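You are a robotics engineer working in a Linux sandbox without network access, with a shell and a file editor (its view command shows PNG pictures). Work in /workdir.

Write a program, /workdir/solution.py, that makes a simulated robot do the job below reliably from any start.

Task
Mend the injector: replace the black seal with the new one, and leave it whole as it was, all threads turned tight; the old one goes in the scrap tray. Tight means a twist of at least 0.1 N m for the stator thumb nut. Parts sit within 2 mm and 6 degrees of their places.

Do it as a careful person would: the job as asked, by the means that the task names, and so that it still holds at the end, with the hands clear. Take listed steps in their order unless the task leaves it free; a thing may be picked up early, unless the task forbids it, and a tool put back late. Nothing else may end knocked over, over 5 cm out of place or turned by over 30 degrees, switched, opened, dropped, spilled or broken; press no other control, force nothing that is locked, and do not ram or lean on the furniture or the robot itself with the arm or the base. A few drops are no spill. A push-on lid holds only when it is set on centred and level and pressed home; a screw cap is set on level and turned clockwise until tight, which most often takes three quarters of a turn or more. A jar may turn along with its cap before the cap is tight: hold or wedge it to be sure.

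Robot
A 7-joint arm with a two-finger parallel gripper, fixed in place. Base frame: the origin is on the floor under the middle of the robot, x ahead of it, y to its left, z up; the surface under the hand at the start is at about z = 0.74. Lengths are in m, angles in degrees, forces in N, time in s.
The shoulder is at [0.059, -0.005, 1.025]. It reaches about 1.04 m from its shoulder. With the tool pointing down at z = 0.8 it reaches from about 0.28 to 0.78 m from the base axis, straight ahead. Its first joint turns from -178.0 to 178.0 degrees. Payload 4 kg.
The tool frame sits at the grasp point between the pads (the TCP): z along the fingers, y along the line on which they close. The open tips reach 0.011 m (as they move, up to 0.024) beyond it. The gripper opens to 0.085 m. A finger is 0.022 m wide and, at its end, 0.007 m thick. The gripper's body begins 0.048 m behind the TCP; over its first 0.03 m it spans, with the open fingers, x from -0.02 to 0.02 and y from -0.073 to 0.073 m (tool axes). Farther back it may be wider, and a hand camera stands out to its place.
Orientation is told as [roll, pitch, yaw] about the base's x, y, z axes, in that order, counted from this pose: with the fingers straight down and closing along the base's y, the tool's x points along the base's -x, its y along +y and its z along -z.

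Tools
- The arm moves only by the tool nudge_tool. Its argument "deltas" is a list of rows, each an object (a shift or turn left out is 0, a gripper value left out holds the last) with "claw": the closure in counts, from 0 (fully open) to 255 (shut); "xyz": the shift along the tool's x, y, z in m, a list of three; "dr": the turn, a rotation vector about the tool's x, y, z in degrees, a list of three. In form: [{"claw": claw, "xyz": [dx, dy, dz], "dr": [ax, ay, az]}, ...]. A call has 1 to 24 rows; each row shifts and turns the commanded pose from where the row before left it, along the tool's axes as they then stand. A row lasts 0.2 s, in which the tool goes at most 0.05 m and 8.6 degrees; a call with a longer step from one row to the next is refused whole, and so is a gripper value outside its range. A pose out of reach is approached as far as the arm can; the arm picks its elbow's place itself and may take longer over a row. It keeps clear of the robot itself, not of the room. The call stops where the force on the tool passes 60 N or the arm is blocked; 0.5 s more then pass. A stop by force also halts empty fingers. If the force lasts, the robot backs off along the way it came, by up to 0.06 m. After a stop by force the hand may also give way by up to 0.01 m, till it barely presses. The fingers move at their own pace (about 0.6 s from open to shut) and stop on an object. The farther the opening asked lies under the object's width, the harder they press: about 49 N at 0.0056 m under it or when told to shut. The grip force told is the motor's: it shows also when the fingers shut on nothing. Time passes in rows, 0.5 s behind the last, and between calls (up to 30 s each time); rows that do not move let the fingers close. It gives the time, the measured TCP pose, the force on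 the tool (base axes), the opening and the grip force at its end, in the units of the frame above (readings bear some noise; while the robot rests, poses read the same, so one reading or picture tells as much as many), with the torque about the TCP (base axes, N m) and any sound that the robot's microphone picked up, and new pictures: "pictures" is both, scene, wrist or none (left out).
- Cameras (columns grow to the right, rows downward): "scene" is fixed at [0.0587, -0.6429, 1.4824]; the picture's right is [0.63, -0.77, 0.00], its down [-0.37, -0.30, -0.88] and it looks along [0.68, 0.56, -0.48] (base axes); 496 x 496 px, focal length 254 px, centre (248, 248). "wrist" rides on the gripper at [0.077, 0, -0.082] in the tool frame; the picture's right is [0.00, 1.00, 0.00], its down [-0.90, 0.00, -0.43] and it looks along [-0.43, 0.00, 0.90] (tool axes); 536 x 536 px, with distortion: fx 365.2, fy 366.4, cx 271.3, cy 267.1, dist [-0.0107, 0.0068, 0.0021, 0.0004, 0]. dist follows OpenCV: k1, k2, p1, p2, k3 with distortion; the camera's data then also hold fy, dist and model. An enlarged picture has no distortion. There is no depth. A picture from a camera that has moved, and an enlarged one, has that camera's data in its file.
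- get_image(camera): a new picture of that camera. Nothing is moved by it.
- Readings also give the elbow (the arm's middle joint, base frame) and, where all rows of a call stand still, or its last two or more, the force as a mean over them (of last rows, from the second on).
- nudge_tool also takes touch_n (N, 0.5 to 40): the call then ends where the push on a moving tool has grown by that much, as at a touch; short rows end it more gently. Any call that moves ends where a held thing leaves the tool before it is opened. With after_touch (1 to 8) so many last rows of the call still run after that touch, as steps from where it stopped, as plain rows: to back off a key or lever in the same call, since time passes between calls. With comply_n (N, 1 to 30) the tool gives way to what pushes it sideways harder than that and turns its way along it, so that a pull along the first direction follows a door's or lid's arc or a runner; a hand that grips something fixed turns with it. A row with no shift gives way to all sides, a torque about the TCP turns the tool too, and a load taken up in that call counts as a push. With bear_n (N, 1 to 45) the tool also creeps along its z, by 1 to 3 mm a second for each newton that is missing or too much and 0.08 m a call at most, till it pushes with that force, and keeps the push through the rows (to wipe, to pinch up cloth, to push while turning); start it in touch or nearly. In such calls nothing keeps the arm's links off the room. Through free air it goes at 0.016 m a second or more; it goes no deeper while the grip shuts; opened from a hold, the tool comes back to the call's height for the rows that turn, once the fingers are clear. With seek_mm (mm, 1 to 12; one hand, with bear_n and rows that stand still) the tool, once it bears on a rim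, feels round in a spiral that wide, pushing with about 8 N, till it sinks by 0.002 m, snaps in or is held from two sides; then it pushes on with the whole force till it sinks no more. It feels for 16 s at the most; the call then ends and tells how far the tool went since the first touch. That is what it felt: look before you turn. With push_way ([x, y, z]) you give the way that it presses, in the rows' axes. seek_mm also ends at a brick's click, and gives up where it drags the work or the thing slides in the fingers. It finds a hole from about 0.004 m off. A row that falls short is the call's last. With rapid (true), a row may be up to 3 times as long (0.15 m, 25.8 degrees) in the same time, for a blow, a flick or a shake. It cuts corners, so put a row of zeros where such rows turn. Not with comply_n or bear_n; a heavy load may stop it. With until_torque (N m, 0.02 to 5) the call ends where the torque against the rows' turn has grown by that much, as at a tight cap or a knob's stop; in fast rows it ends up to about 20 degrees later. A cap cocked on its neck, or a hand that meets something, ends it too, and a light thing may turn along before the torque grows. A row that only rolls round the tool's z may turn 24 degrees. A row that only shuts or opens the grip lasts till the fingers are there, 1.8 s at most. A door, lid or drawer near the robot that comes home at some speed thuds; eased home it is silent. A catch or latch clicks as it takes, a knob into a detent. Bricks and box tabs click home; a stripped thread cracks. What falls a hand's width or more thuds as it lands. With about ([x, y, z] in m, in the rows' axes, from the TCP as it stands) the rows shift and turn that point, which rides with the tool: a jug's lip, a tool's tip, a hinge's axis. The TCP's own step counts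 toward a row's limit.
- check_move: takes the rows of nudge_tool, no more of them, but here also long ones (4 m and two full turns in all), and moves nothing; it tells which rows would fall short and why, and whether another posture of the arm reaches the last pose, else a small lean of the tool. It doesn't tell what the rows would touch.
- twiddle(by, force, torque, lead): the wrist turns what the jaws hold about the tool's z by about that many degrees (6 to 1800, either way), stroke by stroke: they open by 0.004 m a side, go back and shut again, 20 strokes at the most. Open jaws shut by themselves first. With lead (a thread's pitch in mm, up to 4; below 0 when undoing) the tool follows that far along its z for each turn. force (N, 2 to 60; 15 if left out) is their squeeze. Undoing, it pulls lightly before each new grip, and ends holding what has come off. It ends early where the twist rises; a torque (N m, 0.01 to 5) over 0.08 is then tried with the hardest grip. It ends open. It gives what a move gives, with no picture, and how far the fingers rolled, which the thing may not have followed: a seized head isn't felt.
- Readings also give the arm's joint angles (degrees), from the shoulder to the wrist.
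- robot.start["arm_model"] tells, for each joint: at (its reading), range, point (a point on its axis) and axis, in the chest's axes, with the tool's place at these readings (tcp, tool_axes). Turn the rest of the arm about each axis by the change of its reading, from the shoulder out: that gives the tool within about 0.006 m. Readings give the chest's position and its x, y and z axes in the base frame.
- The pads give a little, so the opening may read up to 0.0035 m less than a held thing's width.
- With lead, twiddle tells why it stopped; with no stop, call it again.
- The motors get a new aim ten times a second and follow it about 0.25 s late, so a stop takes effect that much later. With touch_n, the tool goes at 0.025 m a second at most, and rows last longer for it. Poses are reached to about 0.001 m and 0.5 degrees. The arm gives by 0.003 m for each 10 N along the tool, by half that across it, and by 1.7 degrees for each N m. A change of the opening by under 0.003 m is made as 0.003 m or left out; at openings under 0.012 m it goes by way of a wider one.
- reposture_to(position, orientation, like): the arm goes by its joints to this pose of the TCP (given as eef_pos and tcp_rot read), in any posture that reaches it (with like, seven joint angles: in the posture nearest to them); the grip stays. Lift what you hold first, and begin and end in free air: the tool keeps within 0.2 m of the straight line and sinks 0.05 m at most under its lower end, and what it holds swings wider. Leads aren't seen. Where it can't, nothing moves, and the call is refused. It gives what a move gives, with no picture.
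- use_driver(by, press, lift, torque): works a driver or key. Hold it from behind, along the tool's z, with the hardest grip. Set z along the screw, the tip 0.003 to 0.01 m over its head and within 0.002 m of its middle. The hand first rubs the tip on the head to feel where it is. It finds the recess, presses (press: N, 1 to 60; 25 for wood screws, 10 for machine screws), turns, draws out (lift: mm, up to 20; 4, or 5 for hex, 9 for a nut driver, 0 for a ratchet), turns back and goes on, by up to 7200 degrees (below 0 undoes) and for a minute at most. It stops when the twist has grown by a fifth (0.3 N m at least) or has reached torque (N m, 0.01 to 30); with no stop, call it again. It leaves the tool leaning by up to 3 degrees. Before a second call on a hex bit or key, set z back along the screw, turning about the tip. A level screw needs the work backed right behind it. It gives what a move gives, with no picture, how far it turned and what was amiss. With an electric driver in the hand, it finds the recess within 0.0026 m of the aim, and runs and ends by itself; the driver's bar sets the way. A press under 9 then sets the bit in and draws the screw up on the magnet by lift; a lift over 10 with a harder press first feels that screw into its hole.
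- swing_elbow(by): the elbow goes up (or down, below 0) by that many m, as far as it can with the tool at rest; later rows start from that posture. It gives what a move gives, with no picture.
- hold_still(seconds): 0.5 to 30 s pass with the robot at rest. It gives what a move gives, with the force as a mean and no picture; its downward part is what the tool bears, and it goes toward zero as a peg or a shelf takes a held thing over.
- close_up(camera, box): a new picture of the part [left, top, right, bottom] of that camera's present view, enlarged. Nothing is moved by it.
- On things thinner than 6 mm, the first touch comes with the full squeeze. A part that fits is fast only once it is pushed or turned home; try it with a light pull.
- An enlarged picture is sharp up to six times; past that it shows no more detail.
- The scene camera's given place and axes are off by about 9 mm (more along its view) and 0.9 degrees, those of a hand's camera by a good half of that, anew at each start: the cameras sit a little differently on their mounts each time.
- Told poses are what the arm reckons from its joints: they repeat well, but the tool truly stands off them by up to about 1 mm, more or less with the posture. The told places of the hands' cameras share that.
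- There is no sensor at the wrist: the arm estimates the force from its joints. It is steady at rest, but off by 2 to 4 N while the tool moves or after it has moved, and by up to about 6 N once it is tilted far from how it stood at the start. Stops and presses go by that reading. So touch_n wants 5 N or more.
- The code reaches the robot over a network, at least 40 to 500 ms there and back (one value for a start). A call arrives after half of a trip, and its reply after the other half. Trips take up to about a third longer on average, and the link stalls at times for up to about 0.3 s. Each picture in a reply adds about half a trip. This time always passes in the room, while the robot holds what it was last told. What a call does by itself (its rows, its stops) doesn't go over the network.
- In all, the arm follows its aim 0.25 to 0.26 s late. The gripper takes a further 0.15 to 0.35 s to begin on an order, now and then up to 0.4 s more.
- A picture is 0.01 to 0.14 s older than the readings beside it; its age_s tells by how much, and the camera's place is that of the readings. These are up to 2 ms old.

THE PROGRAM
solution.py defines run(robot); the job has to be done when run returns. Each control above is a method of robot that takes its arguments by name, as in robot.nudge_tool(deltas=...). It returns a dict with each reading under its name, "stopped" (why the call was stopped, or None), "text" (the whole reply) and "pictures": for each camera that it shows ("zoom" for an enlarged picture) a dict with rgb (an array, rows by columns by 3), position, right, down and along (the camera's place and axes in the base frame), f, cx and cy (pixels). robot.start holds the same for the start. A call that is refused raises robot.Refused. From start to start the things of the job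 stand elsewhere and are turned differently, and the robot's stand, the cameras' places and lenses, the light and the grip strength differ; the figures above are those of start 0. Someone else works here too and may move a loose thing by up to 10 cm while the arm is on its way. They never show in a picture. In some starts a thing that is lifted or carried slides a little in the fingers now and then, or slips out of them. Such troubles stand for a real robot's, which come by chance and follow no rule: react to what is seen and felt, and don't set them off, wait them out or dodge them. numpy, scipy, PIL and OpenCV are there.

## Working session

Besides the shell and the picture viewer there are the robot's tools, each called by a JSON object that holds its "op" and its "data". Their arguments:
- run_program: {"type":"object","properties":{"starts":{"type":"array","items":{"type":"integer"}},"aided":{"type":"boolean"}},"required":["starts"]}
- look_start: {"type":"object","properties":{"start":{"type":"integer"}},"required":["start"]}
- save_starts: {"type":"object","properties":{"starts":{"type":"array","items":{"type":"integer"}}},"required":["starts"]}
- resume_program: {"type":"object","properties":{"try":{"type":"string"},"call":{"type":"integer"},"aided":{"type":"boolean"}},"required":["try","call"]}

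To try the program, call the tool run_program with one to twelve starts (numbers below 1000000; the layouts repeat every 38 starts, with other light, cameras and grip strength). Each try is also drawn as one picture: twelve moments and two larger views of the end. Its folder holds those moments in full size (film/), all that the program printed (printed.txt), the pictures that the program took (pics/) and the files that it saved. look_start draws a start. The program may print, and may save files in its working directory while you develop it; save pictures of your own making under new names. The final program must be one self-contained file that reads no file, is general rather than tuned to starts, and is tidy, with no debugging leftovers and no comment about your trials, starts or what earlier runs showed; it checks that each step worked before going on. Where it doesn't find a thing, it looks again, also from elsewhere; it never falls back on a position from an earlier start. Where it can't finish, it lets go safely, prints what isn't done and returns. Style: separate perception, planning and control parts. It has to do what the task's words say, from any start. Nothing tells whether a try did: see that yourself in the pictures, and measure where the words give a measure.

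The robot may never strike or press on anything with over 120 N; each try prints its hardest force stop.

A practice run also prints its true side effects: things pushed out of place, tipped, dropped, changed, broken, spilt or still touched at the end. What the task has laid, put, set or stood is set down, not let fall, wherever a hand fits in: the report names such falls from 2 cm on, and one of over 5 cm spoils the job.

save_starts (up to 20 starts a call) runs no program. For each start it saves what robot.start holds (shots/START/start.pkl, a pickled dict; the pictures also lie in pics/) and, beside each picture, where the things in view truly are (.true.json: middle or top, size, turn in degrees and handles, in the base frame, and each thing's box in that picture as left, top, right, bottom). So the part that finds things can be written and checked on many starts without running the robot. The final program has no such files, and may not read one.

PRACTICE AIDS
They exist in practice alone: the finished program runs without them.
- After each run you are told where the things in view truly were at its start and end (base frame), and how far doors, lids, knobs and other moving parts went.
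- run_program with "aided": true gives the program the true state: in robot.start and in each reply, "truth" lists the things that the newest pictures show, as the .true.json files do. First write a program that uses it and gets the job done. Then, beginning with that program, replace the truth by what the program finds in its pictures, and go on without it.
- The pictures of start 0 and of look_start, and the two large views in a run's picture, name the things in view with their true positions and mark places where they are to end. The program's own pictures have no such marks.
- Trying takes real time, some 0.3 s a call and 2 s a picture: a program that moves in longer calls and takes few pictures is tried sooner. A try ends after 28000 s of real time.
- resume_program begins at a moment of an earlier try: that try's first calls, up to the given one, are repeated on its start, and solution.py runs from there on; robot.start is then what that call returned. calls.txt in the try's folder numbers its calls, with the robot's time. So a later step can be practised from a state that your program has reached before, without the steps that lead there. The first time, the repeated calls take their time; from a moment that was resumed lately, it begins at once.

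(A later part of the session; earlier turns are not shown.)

View /workdir/dev/a.png

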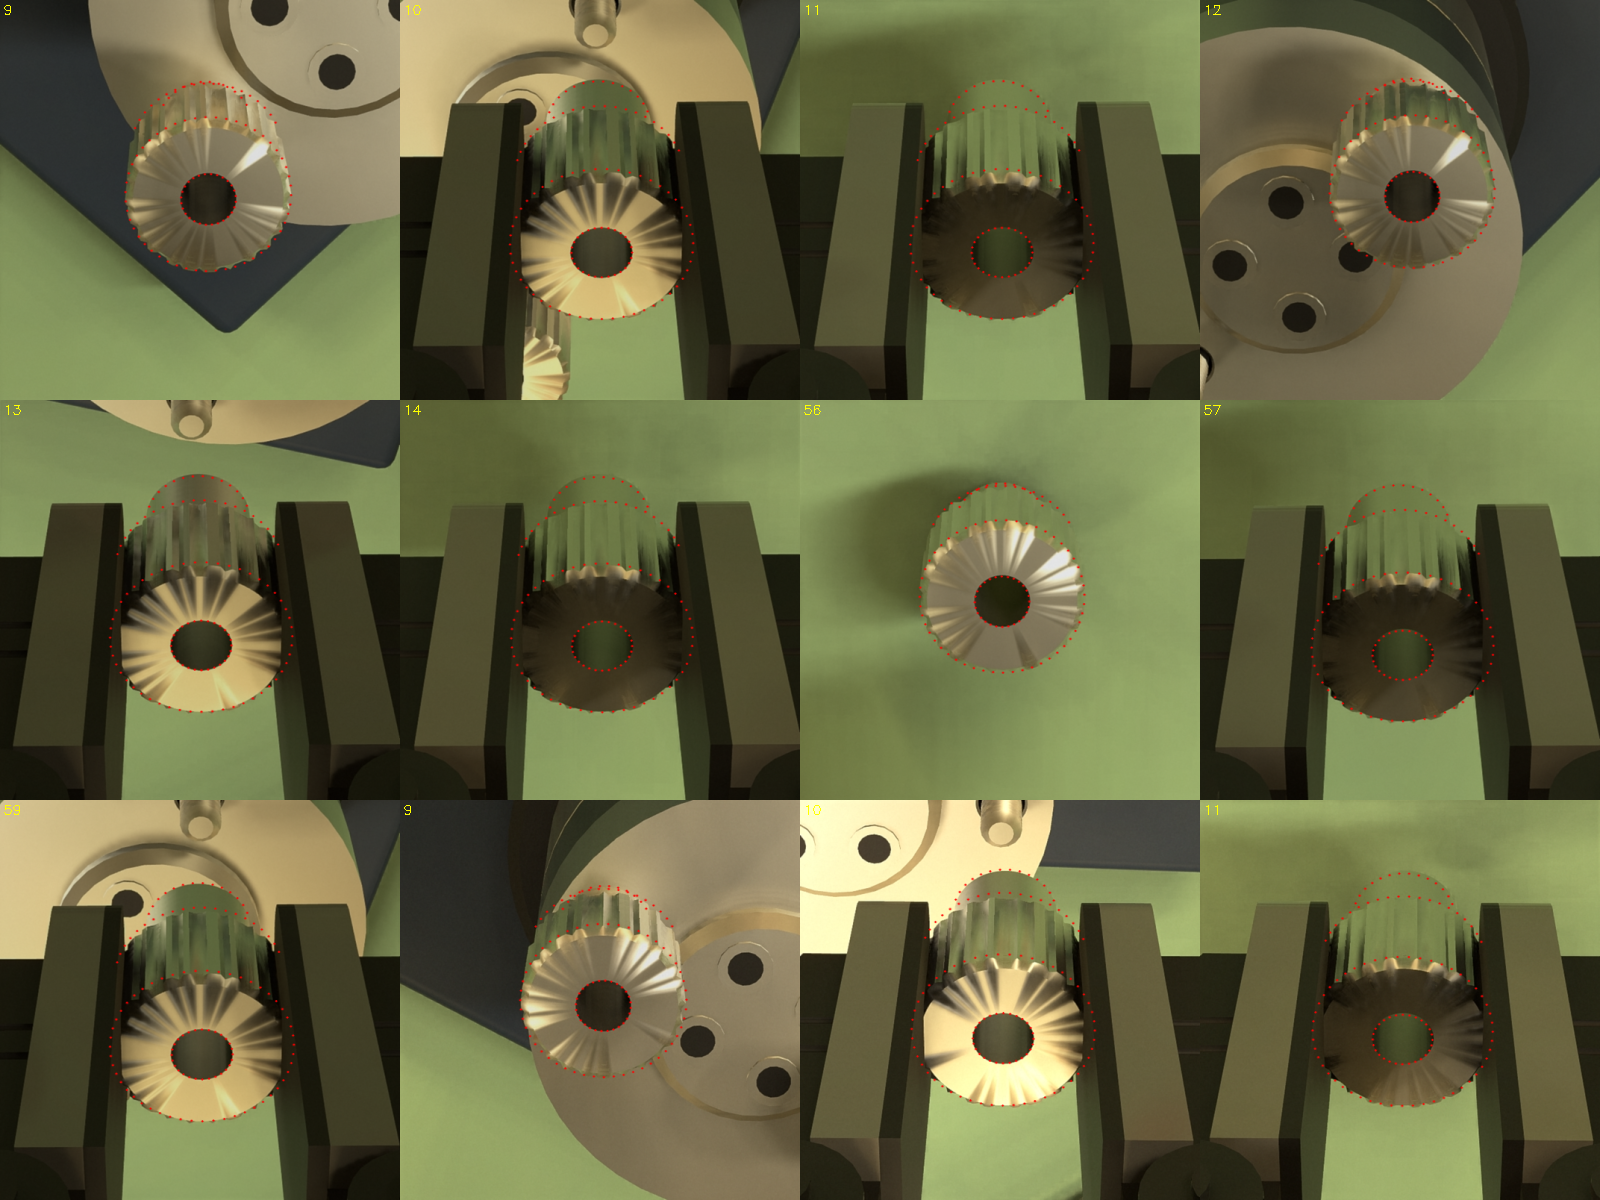

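```bash
cd /workdir && ls -la src old/v1 dev && cat build.sh && cat src/a_geometry.py src/b_vision.py
```

```text
dev:
total 28648
drwxr-xr-x 2 agent agent    4096 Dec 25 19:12 .
drwxr-xr-x 9 agent agent    4096 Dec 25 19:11 ..
-rw-r--r-- 1 agent agent 2095836 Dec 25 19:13 a.png
-rw-r--r-- 1 agent agent 1752069 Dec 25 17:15 b.png
-rw-r--r-- 1 agent agent    2556 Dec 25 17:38 base1.py
-rw-r--r-- 1 agent agent    3231 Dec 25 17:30 cal0.py
-rw-r--r-- 1 agent agent    2492 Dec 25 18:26 common.py
-rw-r--r-- 1 agent agent     814 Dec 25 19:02 inhand.py
-rw-r--r-- 1 agent agent    1966 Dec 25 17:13 lib0.py
-rw-r--r-- 1 agent agent     415 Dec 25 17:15 mont.py
-rw-r--r-- 1 agent agent     681 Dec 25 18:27 moves.py
-rw-r--r-- 1 agent agent 4588941 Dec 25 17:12 ms0.png
-rw-r--r-- 1 agent agent 4617523 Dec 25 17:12 ms1.png
-rw-r--r-- 1 agent agent 4684101 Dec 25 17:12 ms2.png
-rw-r--r-- 1 agent agent  773021 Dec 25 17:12 ms3.png
-rw-r--r-- 1 agent agent 3582556 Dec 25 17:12 mw0.png
-rw-r--r-- 1 agent agent 3460134 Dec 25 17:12 mw1.png
-rw-r--r-- 1 agent agent 3145114 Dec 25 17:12 mw2.png
-rw-r--r-- 1 agent agent  521798 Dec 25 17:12 mw3.png
-rw-r--r-- 1 agent agent     283 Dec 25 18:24 pm.py
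-rw-r--r-- 1 agent agent     524 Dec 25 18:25 reach.py
-rw-r--r-- 1 agent agent    1034 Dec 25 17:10 survey.py
-rw-r--r-- 1 agent agent   23655 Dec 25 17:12 survey.txt
-rw-r--r-- 1 agent agent     661 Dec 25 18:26 t1.py
-rw-r--r-- 1 agent agent     624 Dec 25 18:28 t2.py
-rw-r--r-- 1 agent agent    1604 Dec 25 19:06 t3.py
-rw-r--r-- 1 agent agent     400 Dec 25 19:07 t4.py
-rw-r--r-- 1 agent agent     916 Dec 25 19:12 t5.py
-rw-r--r-- 1 agent agent     775 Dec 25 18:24 tr.py

old/v1:
total 60
drwxr-xr-x 2 agent agent  4096 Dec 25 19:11 .
drwxr-xr-x 3 agent agent  4096 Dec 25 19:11 ..
-rw-r--r-- 1 agent agent  2291 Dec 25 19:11 a_geometry.py
-rw-r--r-- 1 agent agent 10033 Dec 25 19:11 b_vision.py
-rw-r--r-- 1 agent agent  3931 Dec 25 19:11 c_bench.py
-rw-r--r-- 1 agent agent  3702 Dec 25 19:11 d_parts.py
-rw-r--r-- 1 agent agent  2006 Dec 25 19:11 e_planning.py
-rw-r--r-- 1 agent agent  7013 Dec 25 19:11 f_control.py
-rw-r--r-- 1 agent agent 12131 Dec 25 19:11 g_job.py
-rw-r--r-- 1 agent agent  2532 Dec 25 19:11 z_dev.py

src:
total 60
drwxr-xr-x 2 agent agent  4096 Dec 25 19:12 .
drwxr-xr-x 9 agent agent  4096 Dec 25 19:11 ..
-rw-r--r-- 1 agent agent  2422 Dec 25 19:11 a_geometry.py
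-rw-r--r-- 1 agent agent 10033 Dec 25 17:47 b_vision.py
-rw-r--r-- 1 agent agent  4122 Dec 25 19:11 c_bench.py
-rw-r--r-- 1 agent agent  6437 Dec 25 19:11 d_parts.py
-rw-r--r-- 1 agent agent  3573 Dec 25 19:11 e_planning.py
-rw-r--r-- 1 agent agent  8231 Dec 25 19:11 f_control.py
-rw-r--r-- 1 agent agent  2532 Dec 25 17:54 z_dev.py
#!/bin/bash
cd /workdir; cat src/[a-y]_*.py > solution.py
if [ "$1" != final ]; then cat src/z_dev.py >> solution.py; echo "$1" >> solution.py; fi
python3 -c "import ast;ast.parse(open('solution.py').read())"
"""Replaces the rotor seal of an injector valve and puts the valve together again.

Parts of this file: geometry, perception, planning, control, and the job itself.
Lengths are in m, angles in degrees, poses are 4 x 4 matrices in the base frame.
"""
from collections import namedtuple

import cv2
import numpy as np
from scipy import ndimage
from scipy.optimize import least_squares
from scipy.spatial.transform import Rotation

# ======================================================================================
# Geometry
# ======================================================================================

MM = 0.001
UP = np.array([0.0, 0.0, 1.0])
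BENCH_Z = 0.74
TOOL_DOWN = np.diag([-1.0, 1.0, -1.0])
CAMERA_MOUNT = np.array([0.077, 0.0, -0.082])
FULL_GAP = 0.085


class Trouble(Exception):
    """A step did not work out."""


class Slipped(Trouble):
    """The held part has left the fingers."""


def wrap(angle, period=360.0):
    return (angle + period / 2) % period - period / 2


def azimuth(vector):
    return np.degrees(np.arctan2(vector[1], vector[0]))


def heading(angle):
    return np.array([np.cos(np.radians(angle)), np.sin(np.radians(angle)), 0.0])


def turn(rotation_vector):
    return Rotation.from_rotvec(rotation_vector, degrees=True).as_matrix()


def frame(position=(0, 0, 0), axes=np.eye(3)):
    pose = np.eye(4)
    pose[:3, :3], pose[:3, 3] = axes, position
    return pose


def upright(position, yaw=0.0):
    return frame(position, turn([0, 0, yaw]))


def tool_pose(position, yaw, pitch=0.0, roll=0.0):
    lean = Rotation.from_euler("xyz", [roll, pitch, yaw], degrees=True)
    return frame(position, lean.as_matrix() @ TOOL_DOWN)


def tool_angles(pose):
    return Rotation.from_matrix(pose[:3, :3] @ TOOL_DOWN).as_euler("xyz", degrees=True)


def shifted(pose, shift):
    return frame(pose[:3, 3] + shift, pose[:3, :3])


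def place(pose, points):
    return np.asarray(points, float) @ pose[:3, :3].T + pose[:3, 3]


def origin(pose):
    return pose[:3, 3].copy()


def yaw_of(pose):
    return azimuth(pose[:3, 0])


def tilt_of(pose):
    return np.degrees(np.arccos(np.clip(pose[2, 2], -1, 1)))


def apart(a, b):
    """Level distance of two points."""
    return float(np.hypot(a[0] - b[0], a[1] - b[1]))


def at_height(point, z):
    return np.array([point[0], point[1], z])


def mm(*values):
    return np.array(values, float) * MM


inverse = np.linalg.inv


# ======================================================================================
# Perception: pictures, maps and edges
# ======================================================================================

class View:
    """A picture with the pose and lens of its camera."""

    def __init__(self, picture, correction=np.eye(4), bias=np.zeros(3)):
        axes = np.column_stack([picture["right"], picture["down"], picture["along"]])
        self.told = frame(np.asarray(picture["position"]) - bias,
                          Rotation.from_matrix(axes).as_matrix())
        self.pose = self.told @ correction
        self.rgb = np.asarray(picture["rgb"], np.float32)
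        self.focal = np.array([picture["f"], picture.get("fy", picture["f"])])
        self.centre = np.array([picture["cx"], picture["cy"]]) - 0.5
        self.dist = picture.get("dist")

    def project(self, points, pose=None):
        pose = self.pose if pose is None else pose
        local = (np.asarray(points, float) - pose[:3, 3]) @ pose[:3, :3]
        flat = np.clip(local[..., :2] / np.maximum(local[..., 2:], 1e-4), -3, 3)
        if self.dist is not None:
            k1, k2, p1, p2 = self.dist[:4]
            x, y = flat[..., 0], flat[..., 1]
            r2 = x * x + y * y
            gain = 1 + k1 * r2 + k2 * r2 * r2
            flat = np.stack([x * gain + 2 * p1 * x * y + p2 * (r2 + 2 * x * x),
                             y * gain + 2 * p2 * x * y + p1 * (r2 + 2 * y * y)], -1)
        return flat * self.focal + self.centre

    def pixel_size(self, point):
        return (point - origin(self.pose)) @ self.pose[:3, 2] / self.focal[0]

    def shows(self, pixels, margin=1):
        height, width = self.rgb.shape[:2]
        return ((pixels >= margin) & (pixels < np.array([width, height]) - 1 - margin)).all(-1)

    def sample(self, pixels, blur=0.0):
        image = cv2.GaussianBlur(self.rgb, (0, 0), blur) if blur > 0.3 else self.rgb
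        return cv2.remap(image, pixels.astype(np.float32), None, cv2.INTER_LINEAR,
                         borderMode=cv2.BORDER_REPLICATE)


class Grid:
    """A square of cells in the x-y plane of a pose; rows run along y, columns along x."""

    def __init__(self, pose, half, cell):
        self.pose, self.cell, self.count = pose, cell, int(round(half / cell))
        steps = np.arange(-self.count, self.count + 1) * cell
        x, y = np.meshgrid(steps, steps)
        self.local = np.stack([x, y, np.zeros_like(x)], -1)

    def points(self, height=0.0):
        return place(self.pose, self.local + height * UP)

    def point(self, index):
        return place(self.pose, self.local[tuple(index)])

    def paint(self, view, height=0.0):
        """The picture laid onto the plane, and which cells it covers."""
        pixels = view.project(self.points(height))
        blur = 0.4 * self.cell / abs(view.pixel_size(origin(self.pose)))
        return view.sample(pixels, min(blur, 4.0)), view.shows(pixels)


def peak(score):
    return np.unravel_index(np.argmax(score), score.shape)


def correlate(image, kernel):
    return cv2.filter2D(image.astype(np.float32), -1, kernel.astype(np.float32),
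                        borderType=cv2.BORDER_CONSTANT)


# A circular edge of a part: its middle and radius in the part's frame; "dark" where it is
# darker inside; "near" where only the side that faces the camera can be seen.
Edge = namedtuple("Edge", "middle radius dark near", defaults=(False, False))


def circle_scores(image, covered, radius, dark):
    """For each cell, how well a circle of that many cells around it lies on edges (0 to 1)."""
    smooth = np.log(cv2.GaussianBlur(image, (0, 0), 1.1) + 12.0)
    gx = cv2.Sobel(smooth, cv2.CV_32F, 1, 0) / 8 * covered[..., None]
    gy = cv2.Sobel(smooth, cv2.CV_32F, 0, 1) / 8 * covered[..., None]
    span = np.arange(-int(radius + 3), int(radius + 3) + 1)
    x, y = np.meshgrid(span, span)
    band = np.exp(-0.5 * ((np.hypot(x, y) - radius) / 0.7) ** 2)
    band /= band.sum()
    angle = np.arctan2(y, x)
    if dark:
        gx, gy = gx.mean(-1), gy.mean(-1)
        norm = np.hypot(gx, gy) + 0.04
        return correlate(gx / norm, band * np.cos(angle)) + correlate(gy / norm, band * np.sin(angle))
    norm = (gx * gx + gy * gy).mean(-1) + 0.015 ** 2
    return (correlate((gx * gx - gy * gy).mean(-1) / norm, band * np.cos(2 * angle))
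            + correlate((2 * gx * gy).mean(-1) / norm, band * np.sin(2 * angle)))


def search_edges(view, edges, guess, spread, yaws, cell):
    """The pose in the guess's plane, within spread, at which the edges match best; its score."""
    edges = [edge for edge in edges if not edge.near]
    extent = max(np.hypot(*edge.middle[:2]) + edge.radius for edge in edges)
    grid = Grid(guess, spread + extent + 4 * cell, cell)
    maps = {}
    for edge in edges:
        key = (edge.middle[2], edge.radius, edge.dark)
        if key not in maps:
            maps[key] = circle_scores(*grid.paint(view, edge.middle[2]), edge.radius / cell, edge.dark)
    allowed = np.linalg.norm(grid.local, axis=-1) <= spread + cell
    best_score, best_pose = -np.inf, guess
    for yaw in yaws:
        total = 0.0
        for edge in edges:
            dx, dy, _ = turn([0, 0, yaw]) @ edge.middle / cell
            scores = maps[edge.middle[2], edge.radius, edge.dark]
            total = total + cv2.warpAffine(scores, np.float32([[1, 0, -dx], [0, 1, -dy]]), scores.shape)
        total = np.where(allowed, total / len(edges), -1.0)
        index = peak(total)
        if total[index] > best_score:
            best_score, best_pose = float(total[index]), guess @ upright(grid.local[index], yaw)
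    return best_pose, best_score


def edge_points(view, edges, pose):
    """Points along the edges in the part's frame: place, outward way, and number of their edge."""
    eye = place(inverse(pose), origin(view.pose))
    points, outward, owner = [], [], []
    for number, edge in enumerate(edges):
        count = int(np.clip(edge.radius / MM * 6, 28, 120))
        ways = np.array([heading(angle) for angle in np.arange(count) * 360 / count])
        rim = edge.middle + edge.radius * ways
        sight = (eye - rim) / np.linalg.norm(eye - rim, axis=1, keepdims=True)
        keep = (sight * ways).sum(1) > 0.1 if edge.near else np.ones(count, bool)
        points.append(rim[keep])
        outward.append(ways[keep])
        owner.append(np.full(keep.sum(), number))
    return np.vstack(points), np.vstack(outward), np.concatenate(owner)


def trace_edges(view, pose, points, outward, dark, reach):
    """Finds the edge across each point, within reach: its pixel, its normal and its weight."""
    pixels = view.project(place(pose, points))
    along = view.project(place(pose, points + 1e-4 * np.cross(UP, outward))) - pixels
    normals = along[:, ::-1] * [1, -1] / np.maximum(np.linalg.norm(along, axis=1, keepdims=True), 1e-9)
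    away = view.project(place(pose, points + 1e-4 * outward)) - pixels
    normals *= np.where((normals * away).sum(1) < 0, -1, 1)[:, None]
    width = max(2.5, reach / view.pixel_size(origin(pose)))
    offsets = np.arange(-np.ceil(width) - 2, np.ceil(width) + 2.1, 0.5)
    profiles = view.sample(pixels[:, None] + offsets[:, None] * normals[:, None], 1.0)
    slope = np.gradient(profiles, 0.5, axis=1)
    strength = np.where(dark[:, None], np.maximum(slope.mean(-1), 0), np.sqrt((slope ** 2).mean(-1)))
    contrast = strength / (profiles.mean(-1) + 25)
    inner = strength[:, 1:-1]
    crest = (inner >= strength[:, :-2]) & (inner > strength[:, 2:]) & (np.abs(offsets[1:-1]) <= width)
    merit = np.tanh(contrast[:, 1:-1] / 0.06) * crest * np.exp(-0.7 * (offsets[1:-1] / width) ** 2)
    rows, best = np.arange(len(points)), merit.argmax(1) + 1
    before, at, after = (strength[rows, best + k] for k in (-1, 0, 1))
    exact = offsets[best] + 0.25 * np.clip((after - before) / (2 * at - before - after + 1e-6), -1, 1)
    weights = np.clip((contrast[rows, best] - 0.008) / 0.025, 0, 1) * (merit.max(1) > 0)
    return pixels + exact[:, None] * normals, normals, weights * view.shows(pixels, 3)


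Fit = namedtuple("Fit", "pose support")
SLIDING = np.array([10 * MM, 10 * MM, 0.0, 0.0, 0.0, 20.0])
STANDING = np.array([10 * MM, 10 * MM, 3 * MM, 0.0, 0.0, 20.0])
FLOATING = np.array([10 * MM, 10 * MM, 10 * MM, 10.0, 10.0, 20.0])


def fit_edges(view, edges, guess, freedom, reach=0.8 * MM):
    """Refines a pose until the part's edges lie on those of the picture.

    freedom tells how far the pose may be off along and about its own axes. The support is
    the share of each edge that was found where the fitted pose puts it.
    """
    def posed(values):
        step = np.zeros(6)
        step[freedom > 0] = values * freedom[freedom > 0]
        return guess @ frame(step[:3], turn(step[3:]))

    values = np.zeros((freedom > 0).sum())
    size = view.pixel_size(origin(guess))
    for width in reach * np.array([1.0, 1.0, 0.6, 0.4, 0.3]):
        points, outward, owner = edge_points(view, edges, posed(values))
        dark = np.array([edge.dark for edge in edges])[owner]
        found, normals, weights = trace_edges(view, posed(values), points, outward, dark, width)

        def misses(trial):
            return ((view.project(place(posed(trial), points)) - found) * normals).sum(1)

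        scale = max(0.5, 0.25 * width / size)
        for _ in range(5):
            miss = misses(values)
            slopes = np.column_stack([(misses(values + 1e-4 * unit) - miss) / 1e-4
                                      for unit in np.eye(len(values))])
            trust = weights / (1 + (miss / scale) ** 2) ** 2 / 4
            values = values - np.linalg.solve(slopes.T @ (trust[:, None] * slopes) + np.eye(len(values)),
                                              slopes.T @ (trust * miss) + values)
    good = weights * (np.abs(misses(values)) < max(1.2, 0.12 * MM / size))
    support = np.array([good[owner == n].sum() / max(1, (owner == n).sum()) for n in range(len(edges))])
    return Fit(posed(values), support)
```

```bash
cd /workdir && cat src/c_bench.py src/d_parts.py
```

```text
# ======================================================================================
# Perception: the bench and the large things on it
# ======================================================================================

UNSEEN, BARE, DARK, RED, OTHER = range(5)
Slab = namedtuple("Slab", "colour size")
VALVE_PLATE = Slab(DARK, (0.13, 0.10))
SEAL_BOARD = Slab(DARK, (0.09, 0.09))
SCRAP_TRAY = Slab(RED, (0.11, 0.09))


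def colour_classes(image):
    """Sorts colours into the bench's green, the plates' dark grey, the tray's red and others."""
    red, green, blue = np.moveaxis(image + 4.0, -1, 0)
    bare = (green > 0.985 * red) & (green > 1.22 * blue) & (green > 45)
    level = np.median(green[bare]) if bare.any() else 160.0
    classes = np.full(green.shape, OTHER, np.uint8)
    classes[(green < 0.55 * level) & (green < 1.3 * blue) & (red < 1.45 * blue)] = DARK
    classes[bare] = BARE
    classes[(red > 1.9 * green) & (red > 1.9 * blue) & (red > 60)] = RED
    return classes


def past_fingers(view, points, gap):
    """Which points the hand's camera sees without the fingers or their load in the way."""
    local = place(inverse(view.told), points)
    sideways, low = local[..., 0] / local[..., 2], local[..., 1] / local[..., 2]
    if gap < FULL_GAP - 5 * MM:
        return low < -0.05
    return (low < 0.115) | ((np.abs(sideways) < 0.26) & (low < 0.55))


class BenchMap:
    """What lies where on the bench; later pictures overwrite earlier ones."""

    def __init__(self, middle=(0.3, 0.15), half=0.85, cell=4 * MM):
        self.grid = Grid(upright(at_height(middle, BENCH_Z)), half, cell)
        self.points = self.grid.points()
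        self.classes = np.full(self.points.shape[:2], UNSEEN, np.uint8)

    def add(self, view, gap=None, height=0.010):
        """Enters a picture; for one of the hand's camera, gap tells how the fingers stand."""
        points = self.points + height * UP
        pixels = view.project(points)
        covered = view.shows(pixels) & (True if gap is None else past_fingers(view, points, gap))
        self.classes[covered] = colour_classes(view.sample(pixels, 0.8)[covered])

    def distance_to(self, point):
        return np.linalg.norm(self.points[..., :2] - point[:2], axis=-1)

    def find(self, slab, near=None, avoid=None, least=0.55):
        """The pose of a rectangle of that colour with bare bench around it, or None."""
        allowed = (self.distance_to(np.zeros(3)) < 0.95) & (self.classes != UNSEEN)
        if near is not None:
            allowed &= self.distance_to(near) < 0.16
        if avoid is not None:
            allowed &= self.distance_to(avoid) > 0.08
        if not allowed.any():
            return None
        count = int(0.11 / self.grid.cell)
        window = tuple(slice(max(0, i.min() - count), i.max() + count) for i in np.nonzero(allowed))
        coloured, bare, other = (1.0 * (self.classes[window] == c) for c in (slab.colour, BARE, OTHER))
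        x, y = np.meshgrid(*[np.arange(-count, count + 1) * self.grid.cell] * 2)
        best_score, best_pose = least, None
        for yaw in range(0, 90 if slab.size[0] == slab.size[1] else 180, 10):
            c, s, _ = heading(yaw)
            outside = np.maximum(np.abs(c * x + s * y) - slab.size[0] / 2,
                                 np.abs(c * y - s * x) - slab.size[1] / 2)
            inner = (outside < -2 * MM) & (outside > -16 * MM)
            outer = (outside > 4 * MM) & (outside < 18 * MM)
            filled = np.maximum(correlate(coloured + 0.5 * other - 0.5 * bare, inner / inner.sum()), 0)
            score = filled * (0.4 + 0.6 * correlate(bare - coloured, outer / outer.sum())) * allowed[window]
            index = peak(score)
            if score[index] > best_score:
                best_score, best_pose = score[index], upright(self.points[window][index], yaw)
        return best_pose

    def clearance(self):
        """For each cell, how far it is to anything but bare bench."""
        taken = ndimage.binary_opening(self.classes != BARE, np.ones((2, 2)))
        return ndimage.distance_transform_edt(~taken) * self.grid.cell


# ======================================================================================
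# Perception: the parts of the valve
# ======================================================================================

def rim(radius, z, near=False):
    return [Edge(mm(0, 0, z), radius * MM, False, near)]


def circles(radius, z, places, dark=False):
    return [Edge(mm(x, y, z), radius * MM, dark) for x, y in places]


def moved(edges, pose):
    return [edge._replace(middle=place(pose, edge.middle)) for edge in edges]


# A part's frame lies in the middle of its underside, with x along the line of its two holes.
# face: the edges that show when it is mounted; foot: its lowest point; tips: how high up its
# side the fingertips should end; keyed: whether its turn matters. The stand's frame lies on
# top of the valve's body, with x along the line of the studs.
Part = namedtuple("Part", "name face edges width height foot tips keyed")
STUD_PLACES = [(-21, 0), (21, 0)]
PORT_PLACES = [(5.3, 5.3), (5.3, -5.3), (-5.3, 5.3), (-5.3, -5.3)]

HEAD_FACE = circles(2.0, 18, PORT_PLACES, dark=True) + rim(12.0, 18) + rim(27.5, 15)
RING_FACE = rim(10.1, 18) + rim(27.5, 18)
SEAL_FACE = circles(2.0, 9, [(-8, 0), (8, 0)], dark=True) + rim(12.5, 9)
NUT_FACE = rim(2.8, 22)
BODY_FACE = rim(27.0, 0) + rim(27.5, -0.5)
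ROTOR_FACE = rim(11.2, 6) + rim(12.2, 5.4) + circles(0.6, 11, [(0, -8), (0, 8)])
STUD_FACE = rim(1.5, 8)

HEAD = Part("stator head", HEAD_FACE, HEAD_FACE + circles(3.0, 15, STUD_PLACES) + rim(27.5, 0, True),
            *mm(55, 18, -3, 3), True)
RING = Part("stator ring", RING_FACE, RING_FACE + circles(3.0, 18, STUD_PLACES) + rim(27.5, 0, True),
            *mm(55, 18, 0, 3), True)
NEW_SEAL = Part("new seal", SEAL_FACE, SEAL_FACE + rim(12.5, 0, True), *mm(25, 9, 0, -3), True)
OLD_SEAL = NEW_SEAL._replace(name="black seal", tips=-2 * MM)
NUT = Part("thumb nut", NUT_FACE, NUT_FACE + rim(8.2, 21.5), *mm(17, 22, 0, 6), False)

BODY_Z = BENCH_Z + 62 * MM
PEDESTAL_Z = BENCH_Z + 15 * MM
PEDESTAL_HEIGHT, ROTOR_HEIGHT, PIN_TOP, STUD_TOP, VALVE_TOP = mm(7, 6, 11, 41, 55)


class Item:
    """One part: its seat in the stand's frame, and where it is now."""

    def __init__(self, part, seat, entry, mounted=True):
        self.part, self.seat, self.mounted = part, seat, mounted
        self.entry = entry - seat[2, 3]     # how far it slides over its pins or studs
        self.pose = None                    # where it was last seen lying loose
        self.room = 0.0                     # free depth beside it, under its foot
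        self.held = None                    # its pose in the tool's frame while it is carried


class World:
    """What is known of the bench and the things of the job."""

    def __init__(self):
        self.bench = BenchMap()
        self.stand = self.tray = self.board = None
        self.old_seal = Item(OLD_SEAL, upright(ROTOR_HEIGHT * UP, 90), PIN_TOP)
        self.new_seal = Item(NEW_SEAL, self.old_seal.seat, PIN_TOP, mounted=False)
        self.old_seal.room, self.new_seal.room = ROTOR_HEIGHT, PEDESTAL_HEIGHT
        self.ring = Item(RING, frame(), STUD_TOP)
        self.head = Item(HEAD, frame(mm(0, 0, 18)), STUD_TOP)
        self.nuts = [Item(NUT, frame(mm(x, y, 33)), STUD_TOP) for x, y in STUD_PLACES]
        self.items = [self.old_seal, self.new_seal, self.ring, self.head] + self.nuts

    @property
    def carried(self):
        return next((item for item in self.items if item.held is not None), None)

    def seat_of(self, item):
        return self.stand @ item.seat

    def loose_places(self, but=None):
        return [origin(item.pose) for item in self.items
                if item is not but and item.pose is not None and not item.mounted and item.held is None]

    def stud_edges(self):
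        return [moved(NUT_FACE if nut.mounted else STUD_FACE, nut.seat)[0] for nut in self.nuts]

    def valve_edges(self):
        """The edges that the valve shows from above, as it is assembled now."""
        stack = [item for item in (self.old_seal, self.new_seal, self.ring, self.head) if item.mounted]
        edges = moved(stack[-1].part.face, stack[-1].seat) if stack else ROTOR_FACE
        return edges + ([] if self.ring.mounted else BODY_FACE) + self.stud_edges()


def locate(view, edges, guess, spread, freedom=STANDING, yaw_spread=0, heights=(0.0,)):
    """The pose of a thing with those edges near the guess, or None if the picture doesn't show it."""
    cell = max(0.25 * MM, spread / 120, 0.9 * view.pixel_size(origin(guess)))
    yaws = np.arange(-yaw_spread, yaw_spread + 0.1, 3.0)
    tries = [search_edges(view, edges, guess @ frame(z * UP), spread, yaws, cell) for z in heights]
    pose, score = max(tries, key=lambda found: found[1])
    fit = fit_edges(view, edges, pose, freedom * [1, 1, 1, 1, 1, yaw_spread > 0], max(0.8 * MM, 2 * cell))
    return fit.pose if score > 0.33 and fit.support.mean() > 0.5 else None


def locate_stand(view, world, guess, spread, yaw_spread):
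    """The stand's pose; the studs have the last word, since the parts on them have some play."""
    stand = locate(view, world.valve_edges(), guess, spread, SLIDING, yaw_spread)
    if stand is None:
        return None
    by_studs = fit_edges(view, world.stud_edges(), stand, SLIDING, 0.7 * MM)
    agrees = apart(origin(by_studs.pose), origin(stand)) < 1.0 * MM
    return by_studs.pose if agrees and by_studs.support.min() > 0.7 else stand


def calibrate_camera(sightings):
    """The true place of the camera on its mount, from views of the stand.

    Each sighting is a view and the stand's pose as fitted in it. Returns the correction
    to the told camera pose, the stand's pose, and the largest remaining miss.
    """
    marks = mm([25, 0, 33], [-25, 0, 33], [0, 25, 33], [0, -25, 33])
    first = sightings[0][1]
    seen = [(view.told, place(inverse(view.pose) @ pose, marks)) for view, pose in sightings]

    def unpack(x):
        return frame(x[:3] * MM, turn(x[3:6])), upright(origin(first) + x[6:9] * MM, yaw_of(first) + x[9])

    def misses(x):
        correction, stand = unpack(x)
        return np.array([place(told @ correction, local) - place(stand, marks) for told, local in seen]) / MM

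    def costs(x):
        return np.r_[misses(x).ravel() / 0.3, x[:3] / 6, x[3:6] / 0.6, (unpack(x)[1][2, 3] - BODY_Z) / (0.7 * MM)]

    best = least_squares(costs, np.zeros(10)).x
    return *unpack(best), np.abs(misses(best)).max() * MM
```

```bash
cd /workdir && cat src/e_planning.py src/f_control.py src/z_dev.py
```

```text
# ======================================================================================
# Planning
# ======================================================================================

SHOULDER = np.array([0.059, -0.005, 1.025])
ARM_SPAN = 0.7345
HAND_LENGTH = 0.3095
FINGER_HALF_WIDTH = 11 * MM
CLEAR_Z = BODY_Z + VALVE_TOP + 12 * MM


def tip_reach(gap):
    """How far the fingertips reach beyond the TCP at an opening."""
    return np.sqrt(0.0571 ** 2 - (0.0376 - (FULL_GAP - gap) / 2) ** 2) - 0.0331


def easy_yaw(point):
    """The tool's yaw that leaves the wrist in the middle of its range."""
    return azimuth(point - SHOULDER) + 180


def twist_of(pose):
    """How far a tool pose is turned from the easy yaw."""
    return wrap(tool_angles(pose)[2] - easy_yaw(origin(pose)))


def nearest_yaw(yaw, point, twist=0.0):
    """Of a yaw and its opposite, the one that is nearer to that twist of the wrist."""
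    middle = easy_yaw(point) + twist
    return middle + wrap(yaw - middle, 180)


def within_reach(pose, spare=4 * MM):
    """A tool pose, leant about the fingertips just as far as the arm needs to get there."""
    pivot = place(pose, [0, 0, 18 * MM])
    axis = heading(easy_yaw(pivot) + 90)
    for lean in np.arange(0, 50, 0.1):
        leant = frame(pivot, turn(lean * axis)) @ shifted(pose, -pivot)
        if np.linalg.norm(place(leant, [0, 0, -HAND_LENGTH]) - SHOULDER) < ARM_SPAN - spare:
            return leant
    raise Trouble("a place is out of reach")


def viewpoint(point, yaw, z, ahead):
    """An upright tool pose at height z, with a point that far towards the camera's side."""
    return within_reach(tool_pose(at_height(point + ahead * heading(yaw), z), yaw), 10 * MM)


def overlook(point, distance, inward=0.0):
    """A tool pose whose camera looks straight down on a point from that distance."""
    yaw = easy_yaw(point)
    leaning = tool_pose([0, 0, 0], yaw, 25)
    camera = point + distance * UP + inward * heading(yaw)
    return within_reach(shifted(leaning, camera - place(leaning, CAMERA_MOUNT)), 20 * MM)


def grip_pose(item, pose, yaw):
    """The tool's pose to grip a part from above, with the fingertips clear of what it stands on."""
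    part, reach = item.part, tip_reach(item.part.width)
    tool = within_reach(tool_pose(origin(pose) + (part.tips + reach) * UP, yaw), 6 * MM)
    corners = [[x, y, reach] for x in (-FINGER_HALF_WIDTH, FINGER_HALF_WIDTH)
               for y in (-part.width / 2, part.width / 2)]
    floor = pose[2, 3] + part.foot - item.room + 1 * MM
    return shifted(tool, max(0.0, floor - place(tool, corners)[:, 2].min()) * UP)


def lean_of(tool):
    return 180 - tilt_of(tool)


def holding_pose(held, position, yaw):
    """The tool's pose, at about that yaw, that brings a held part upright to a position."""
    tool = inverse(held)
    return upright(position, yaw - tool_angles(tool)[2]) @ tool


def parking_spot(world, item):
    """A bare, well reachable place on the bench near the valve."""
    bench = world.bench
    room = bench.clearance()
    for other in world.loose_places(but=item):
        room = np.minimum(room, bench.distance_to(other) - 0.035)
    reach, way = bench.distance_to(SHOULDER), bench.distance_to(origin(world.stand))
    cost = way + 2 * np.maximum(0.09 - room, 0) + 1.5 * np.maximum(np.abs(reach - 0.53) - 0.09, 0)
    cost[(room < 0.06) | (way < 0.15) | (reach < 0.34) | (reach > 0.68)] = np.inf
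    index = peak(-cost)
    if np.isinf(cost[index]):
        raise Trouble("no free place on the bench")
    return bench.points[index]


# ======================================================================================
# Control: the arm and its camera
# ======================================================================================

ROWS_PER_CALL = 24
TURN_PER_ROW = 8.0
ROLL_PER_ROW = 23.8


def claw_row(gap):
    return {"claw": int(np.clip(round(255 * (1 - gap / FULL_GAP)), 0, 255))}


def plunge_row(depth):
    return {"xyz": [0.0, 0.0, float(depth)]}


class Arm:
    """Moves the tool and keeps track of the pose that is commanded."""

    def __init__(self, robot):
        self.robot = robot
        self.adopt(robot.start)

    def adopt(self, reading):
        self.reading = reading
        self.aim = self.pose

    @property
    def pose(self):
        roll, pitch, yaw = self.reading["tcp_rot"]
        return tool_pose(self.reading["eef_pos"], yaw, pitch, roll)

    @property
    def gap(self):
        return self.reading["finger_gap"]

    @property
    def twist(self):
        """How far the tool is turned from the easy yaw, counted the way the wrist went."""
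        wrist = self.reading["joint angles"][6]
        return wrist + wrap(twist_of(self.aim) - wrist)

    def send(self, rows, **options):
        """Runs the rows; tells whether the touch or torque that was asked for ended them."""
        for first in range(0, len(rows), ROWS_PER_CALL):
            batch = rows[first:first + ROWS_PER_CALL]
            start = self.aim
            self.reading = self.robot.nudge_tool(deltas=batch, **options)
            for row in batch:
                self.aim = self.aim @ frame(row.get("xyz", [0, 0, 0]), turn(row.get("dr", [0, 0, 0])))
            stopped = self.reading["stopped"] or ""
            way = origin(self.aim) - origin(start)
            if "row's line" in stopped and np.linalg.norm(way) > 0.1 * MM:
                done = (origin(self.pose) - origin(start)) @ way / (way @ way)
                self.aim = shifted(self.aim, (done - 1) * way)
            elif stopped or any(key.startswith("out of reach") for key in self.reading):
                self.aim = self.pose
                if not stopped:
                    return False
            if "left the tool" in stopped:
                raise Slipped("a part slipped from the fingers")
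            if stopped and "asked" not in stopped:
                raise Trouble("the arm was " + stopped)
            if stopped:
                return True
        return False

    def rows_to(self, target, step):
        """Rows to a pose, swinging round the shoulder and keeping the wrist within its range."""
        start, end = origin(self.aim) - SHOULDER, origin(target) - SHOULDER
        swing = wrap(azimuth(end) - azimuth(start))
        shift = turn([0, 0, -swing]) @ end - start
        angles = tool_angles(self.aim)
        change = tool_angles(target) - angles
        change[2] = twist_of(target) - self.twist + swing
        length = np.hypot(np.linalg.norm(shift), np.radians(swing) * max(apart(start, UP), apart(end, UP)))
        count = int(np.ceil(max(length / step, np.abs(change).sum() / TURN_PER_ROW, 1)))
        rows, last = [], self.aim
        for share in np.arange(1, count + 1) / count:
            roll, pitch, yaw = angles + share * change
            position = SHOULDER + turn([0, 0, share * swing]) @ (start + share * shift)
            pose = within_reach(tool_pose(position, yaw, pitch, roll), 2 * MM)
            hop = inverse(last) @ pose
            rows.append({"xyz": origin(hop).tolist(),
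                         "dr": Rotation.from_matrix(hop[:3, :3]).as_rotvec(degrees=True).tolist()})
            last = pose
        return rows

    def roll_rows(self, twist):
        """Rows that roll the tool about its own z to that twist of the wrist."""
        angle = self.twist - twist
        count = max(1, int(np.ceil(abs(angle) / ROLL_PER_ROW)))
        return [{"dr": [0.0, 0.0, angle / count]}] * count

    def move(self, target, step=0.03, gap=None, **options):
        rows = self.rows_to(target, step)
        if gap is not None:
            rows[0].update(claw_row(gap))
        return self.send(rows, **options)

    def rise(self, distance, step=0.02, **options):
        return self.move(shifted(self.aim, distance * UP), step, **options)

    def lower(self, distance, force):
        """Goes straight down by at most that distance; tells whether it touched something."""
        return self.rise(-distance, 0.004, touch_n=force)

    def travel(self, target, height, gap=None):
        """Goes to a pose by way of a safe height."""
        if self.aim[2, 3] < height - 2 * MM:
            self.rise(height - self.aim[2, 3])
        over = shifted(target, max(0.0, height - target[2, 3]) * UP)
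        self.move(over, gap=gap)
        if over[2, 3] > target[2, 3] + 0.1 * MM:
            self.move(target, 0.02)

    def settle(self, target, tolerance):
        """Corrects the command until the tool stands at the target, in free air."""
        for _ in range(7):
            miss = origin(target) - origin(self.pose)
            askew = Rotation.from_matrix(target[:3, :3] @ self.pose[:3, :3].T).as_rotvec(degrees=True)
            if np.hypot(*miss[:2]) < tolerance and abs(miss[2]) < 1 * MM and np.linalg.norm(askew) < 0.9:
                return
            if np.linalg.norm(miss) > 12 * MM:
                break
            gain = 1.0 if np.linalg.norm(miss) > 2 * MM else 0.6
            axes = turn(0.6 * askew * (np.linalg.norm(askew) > 0.6)) @ self.aim[:3, :3]
            self.move(frame(origin(self.aim) + gain * miss, axes), 0.01)
        if np.linalg.norm(origin(target) - origin(self.pose)) > 2 * MM:
            raise Trouble("the arm does not get to its place")

    def grip(self, gap):
        self.send([claw_row(gap)])

    def holds(self, part):
        return part.width - 4 * MM < self.gap < part.width + 3 * MM and self.reading["grasp_force"] > 10

    def twiddle(self, **options):
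        """Turns what is between the fingers; returns why that ended."""
        self.adopt(self.robot.twiddle(**options))
        return self.reading["stopped"] or ""

    def untwist(self):
        """Brings the arm into a plain posture, with the camera on the far side of the hand."""
        yaw = easy_yaw(origin(self.pose))
        target = tool_pose(at_height(SHOULDER - 0.42 * heading(yaw), 1.08), yaw, 25)
        try:
            self.adopt(self.robot.reposture_to(position=origin(target).tolist(),
                                               orientation=tool_angles(target).tolist(),
                                               like=[wrap(yaw - 180), 15, 0, 85, 0, 55, 0]))
        except self.robot.Refused:
            self.move(target)


class Camera:
    """Takes pictures with the hand's camera, in the same frame as the arm's readings."""

    def __init__(self, robot, arm):
        self.robot, self.arm = robot, arm
        self.correction = np.eye(4)
        self.lens = View(robot.start["pictures"]["wrist"])
        self.mount = frame(CAMERA_MOUNT, (inverse(arm.pose) @ self.lens.told)[:3, :3])
        self.offsets = []

    def view_of(self, picture):
        self.offsets.append(picture["position"] - place(self.arm.pose, CAMERA_MOUNT))
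        return View(picture, self.correction, np.median(self.offsets[-15:], axis=0))

    def wide(self):
        return self.view_of(self.robot.get_image(camera="wrist")["pictures"]["wrist"])

    def zoom(self, point, size):
        """An enlarged view of a square of that size around a point."""
        pose = self.arm.pose @ self.mount @ self.correction
        height, width = self.lens.rgb.shape[:2]
        depth = max((point - origin(pose)) @ pose[:3, 2], 0.05)
        half = np.clip(self.lens.focal[0] * size / 2 / depth, width / 12, min(width, height) / 2)
        u, v = np.clip(self.lens.project(point, pose), half, [width - half, height - half])
        box = [int(u - half), int(v - half), int(u + half), int(v + half)]
        return self.view_of(self.robot.close_up(camera="wrist", box=box)["pictures"]["zoom"])

    def tool_in(self, view):
        """The tool's pose at the moment of a picture."""
        pose = self.arm.pose
        return shifted(pose, origin(view.told) - place(pose, CAMERA_MOUNT))


import builtins, inspect, json, pickle, time, traceback
np.set_printoptions(precision=2, suppress=True, linewidth=200)
TRUTH = []
LOG = open("log.txt", "w", buffering=1)
CALLS = open("trace.jsonl", "w", buffering=1)
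NOTES = open("notes.pkl", "wb")
COUNT = {"calls": 0, "pics": 2, "t": 0, "t0": time.time()}

def print(*a):
    a = [round(float(x), 2) if isinstance(x, (float, np.floating)) and abs(x) > 0.1 else round(float(x), 4) if isinstance(x, (float, np.floating)) else x for x in a]
    builtins.print("c%d p%d t%.0f r%.0f" % (COUNT["calls"], COUNT["pics"] - 1, COUNT["t"], time.time() - COUNT["t0"]), *a, file=LOG)

def note(kind, view, part, guess, score, fit):
    pickle.dump(dict(kind=kind, pic=COUNT["pics"] - 1, cam=view.pose, part=part.name, guess=guess, score=score, pose=fit.pose, support=fit.support, by=inspect.stack()[2].function, truth=list(TRUTH)), NOTES); NOTES.flush()
    print("   ", kind, part.name, score, fit.support)

class Proxy:
    def __init__(self, robot):
        self._r = robot; self.start = robot.start; self.Refused = robot.Refused
    def __getattr__(self, name):
        def call(**kw):
            rep = getattr(self._r, name)(**kw)
            COUNT["calls"] += 1; COUNT["pics"] += len(rep.get("pictures") or {}); COUNT["t"] = rep.get("t", COUNT["t"])
            if rep.get("pictures") and "truth" in rep: TRUTH[:] = rep["truth"]
            rows = kw.pop("deltas", None)
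            rec = {k: v for k, v in rep.items() if k not in ("pictures", "text", "chest position", "chest axes", "elbow") and (k != "truth" or rep.get("pictures"))}
            rec.update(n=COUNT["calls"], call=name, kw=kw, rows=rows and [len(rows), rows[0]], pic=COUNT["pics"] - 1 if rep.get("pictures") else None,
                       by=[f.function for f in inspect.stack()[1:6]], real=round(time.time() - COUNT["t0"], 1))
            CALLS.write(json.dumps(rec, default=lambda o: np.asarray(o).tolist()) + "\n")
            return rep
        return call

def run(robot):
    job = Job(Proxy(robot))
    try:
        for k, step in enumerate(job.steps()[:LIMIT]):
            print("=== step", k)
            step()
            state = {a: b for a, b in vars(job).items() if a not in ("robot", "arm", "camera", "things")}
            pickle.dump((COUNT["calls"], {a: b for a, b in state.items() if a != "bench"}, job.camera.correction, job.camera.offsets, job.arm.aim), open("state%d.pkl" % k, "wb"))
    except Exception:
        print(traceback.format_exc()); builtins.print(traceback.format_exc()[-300:])
```

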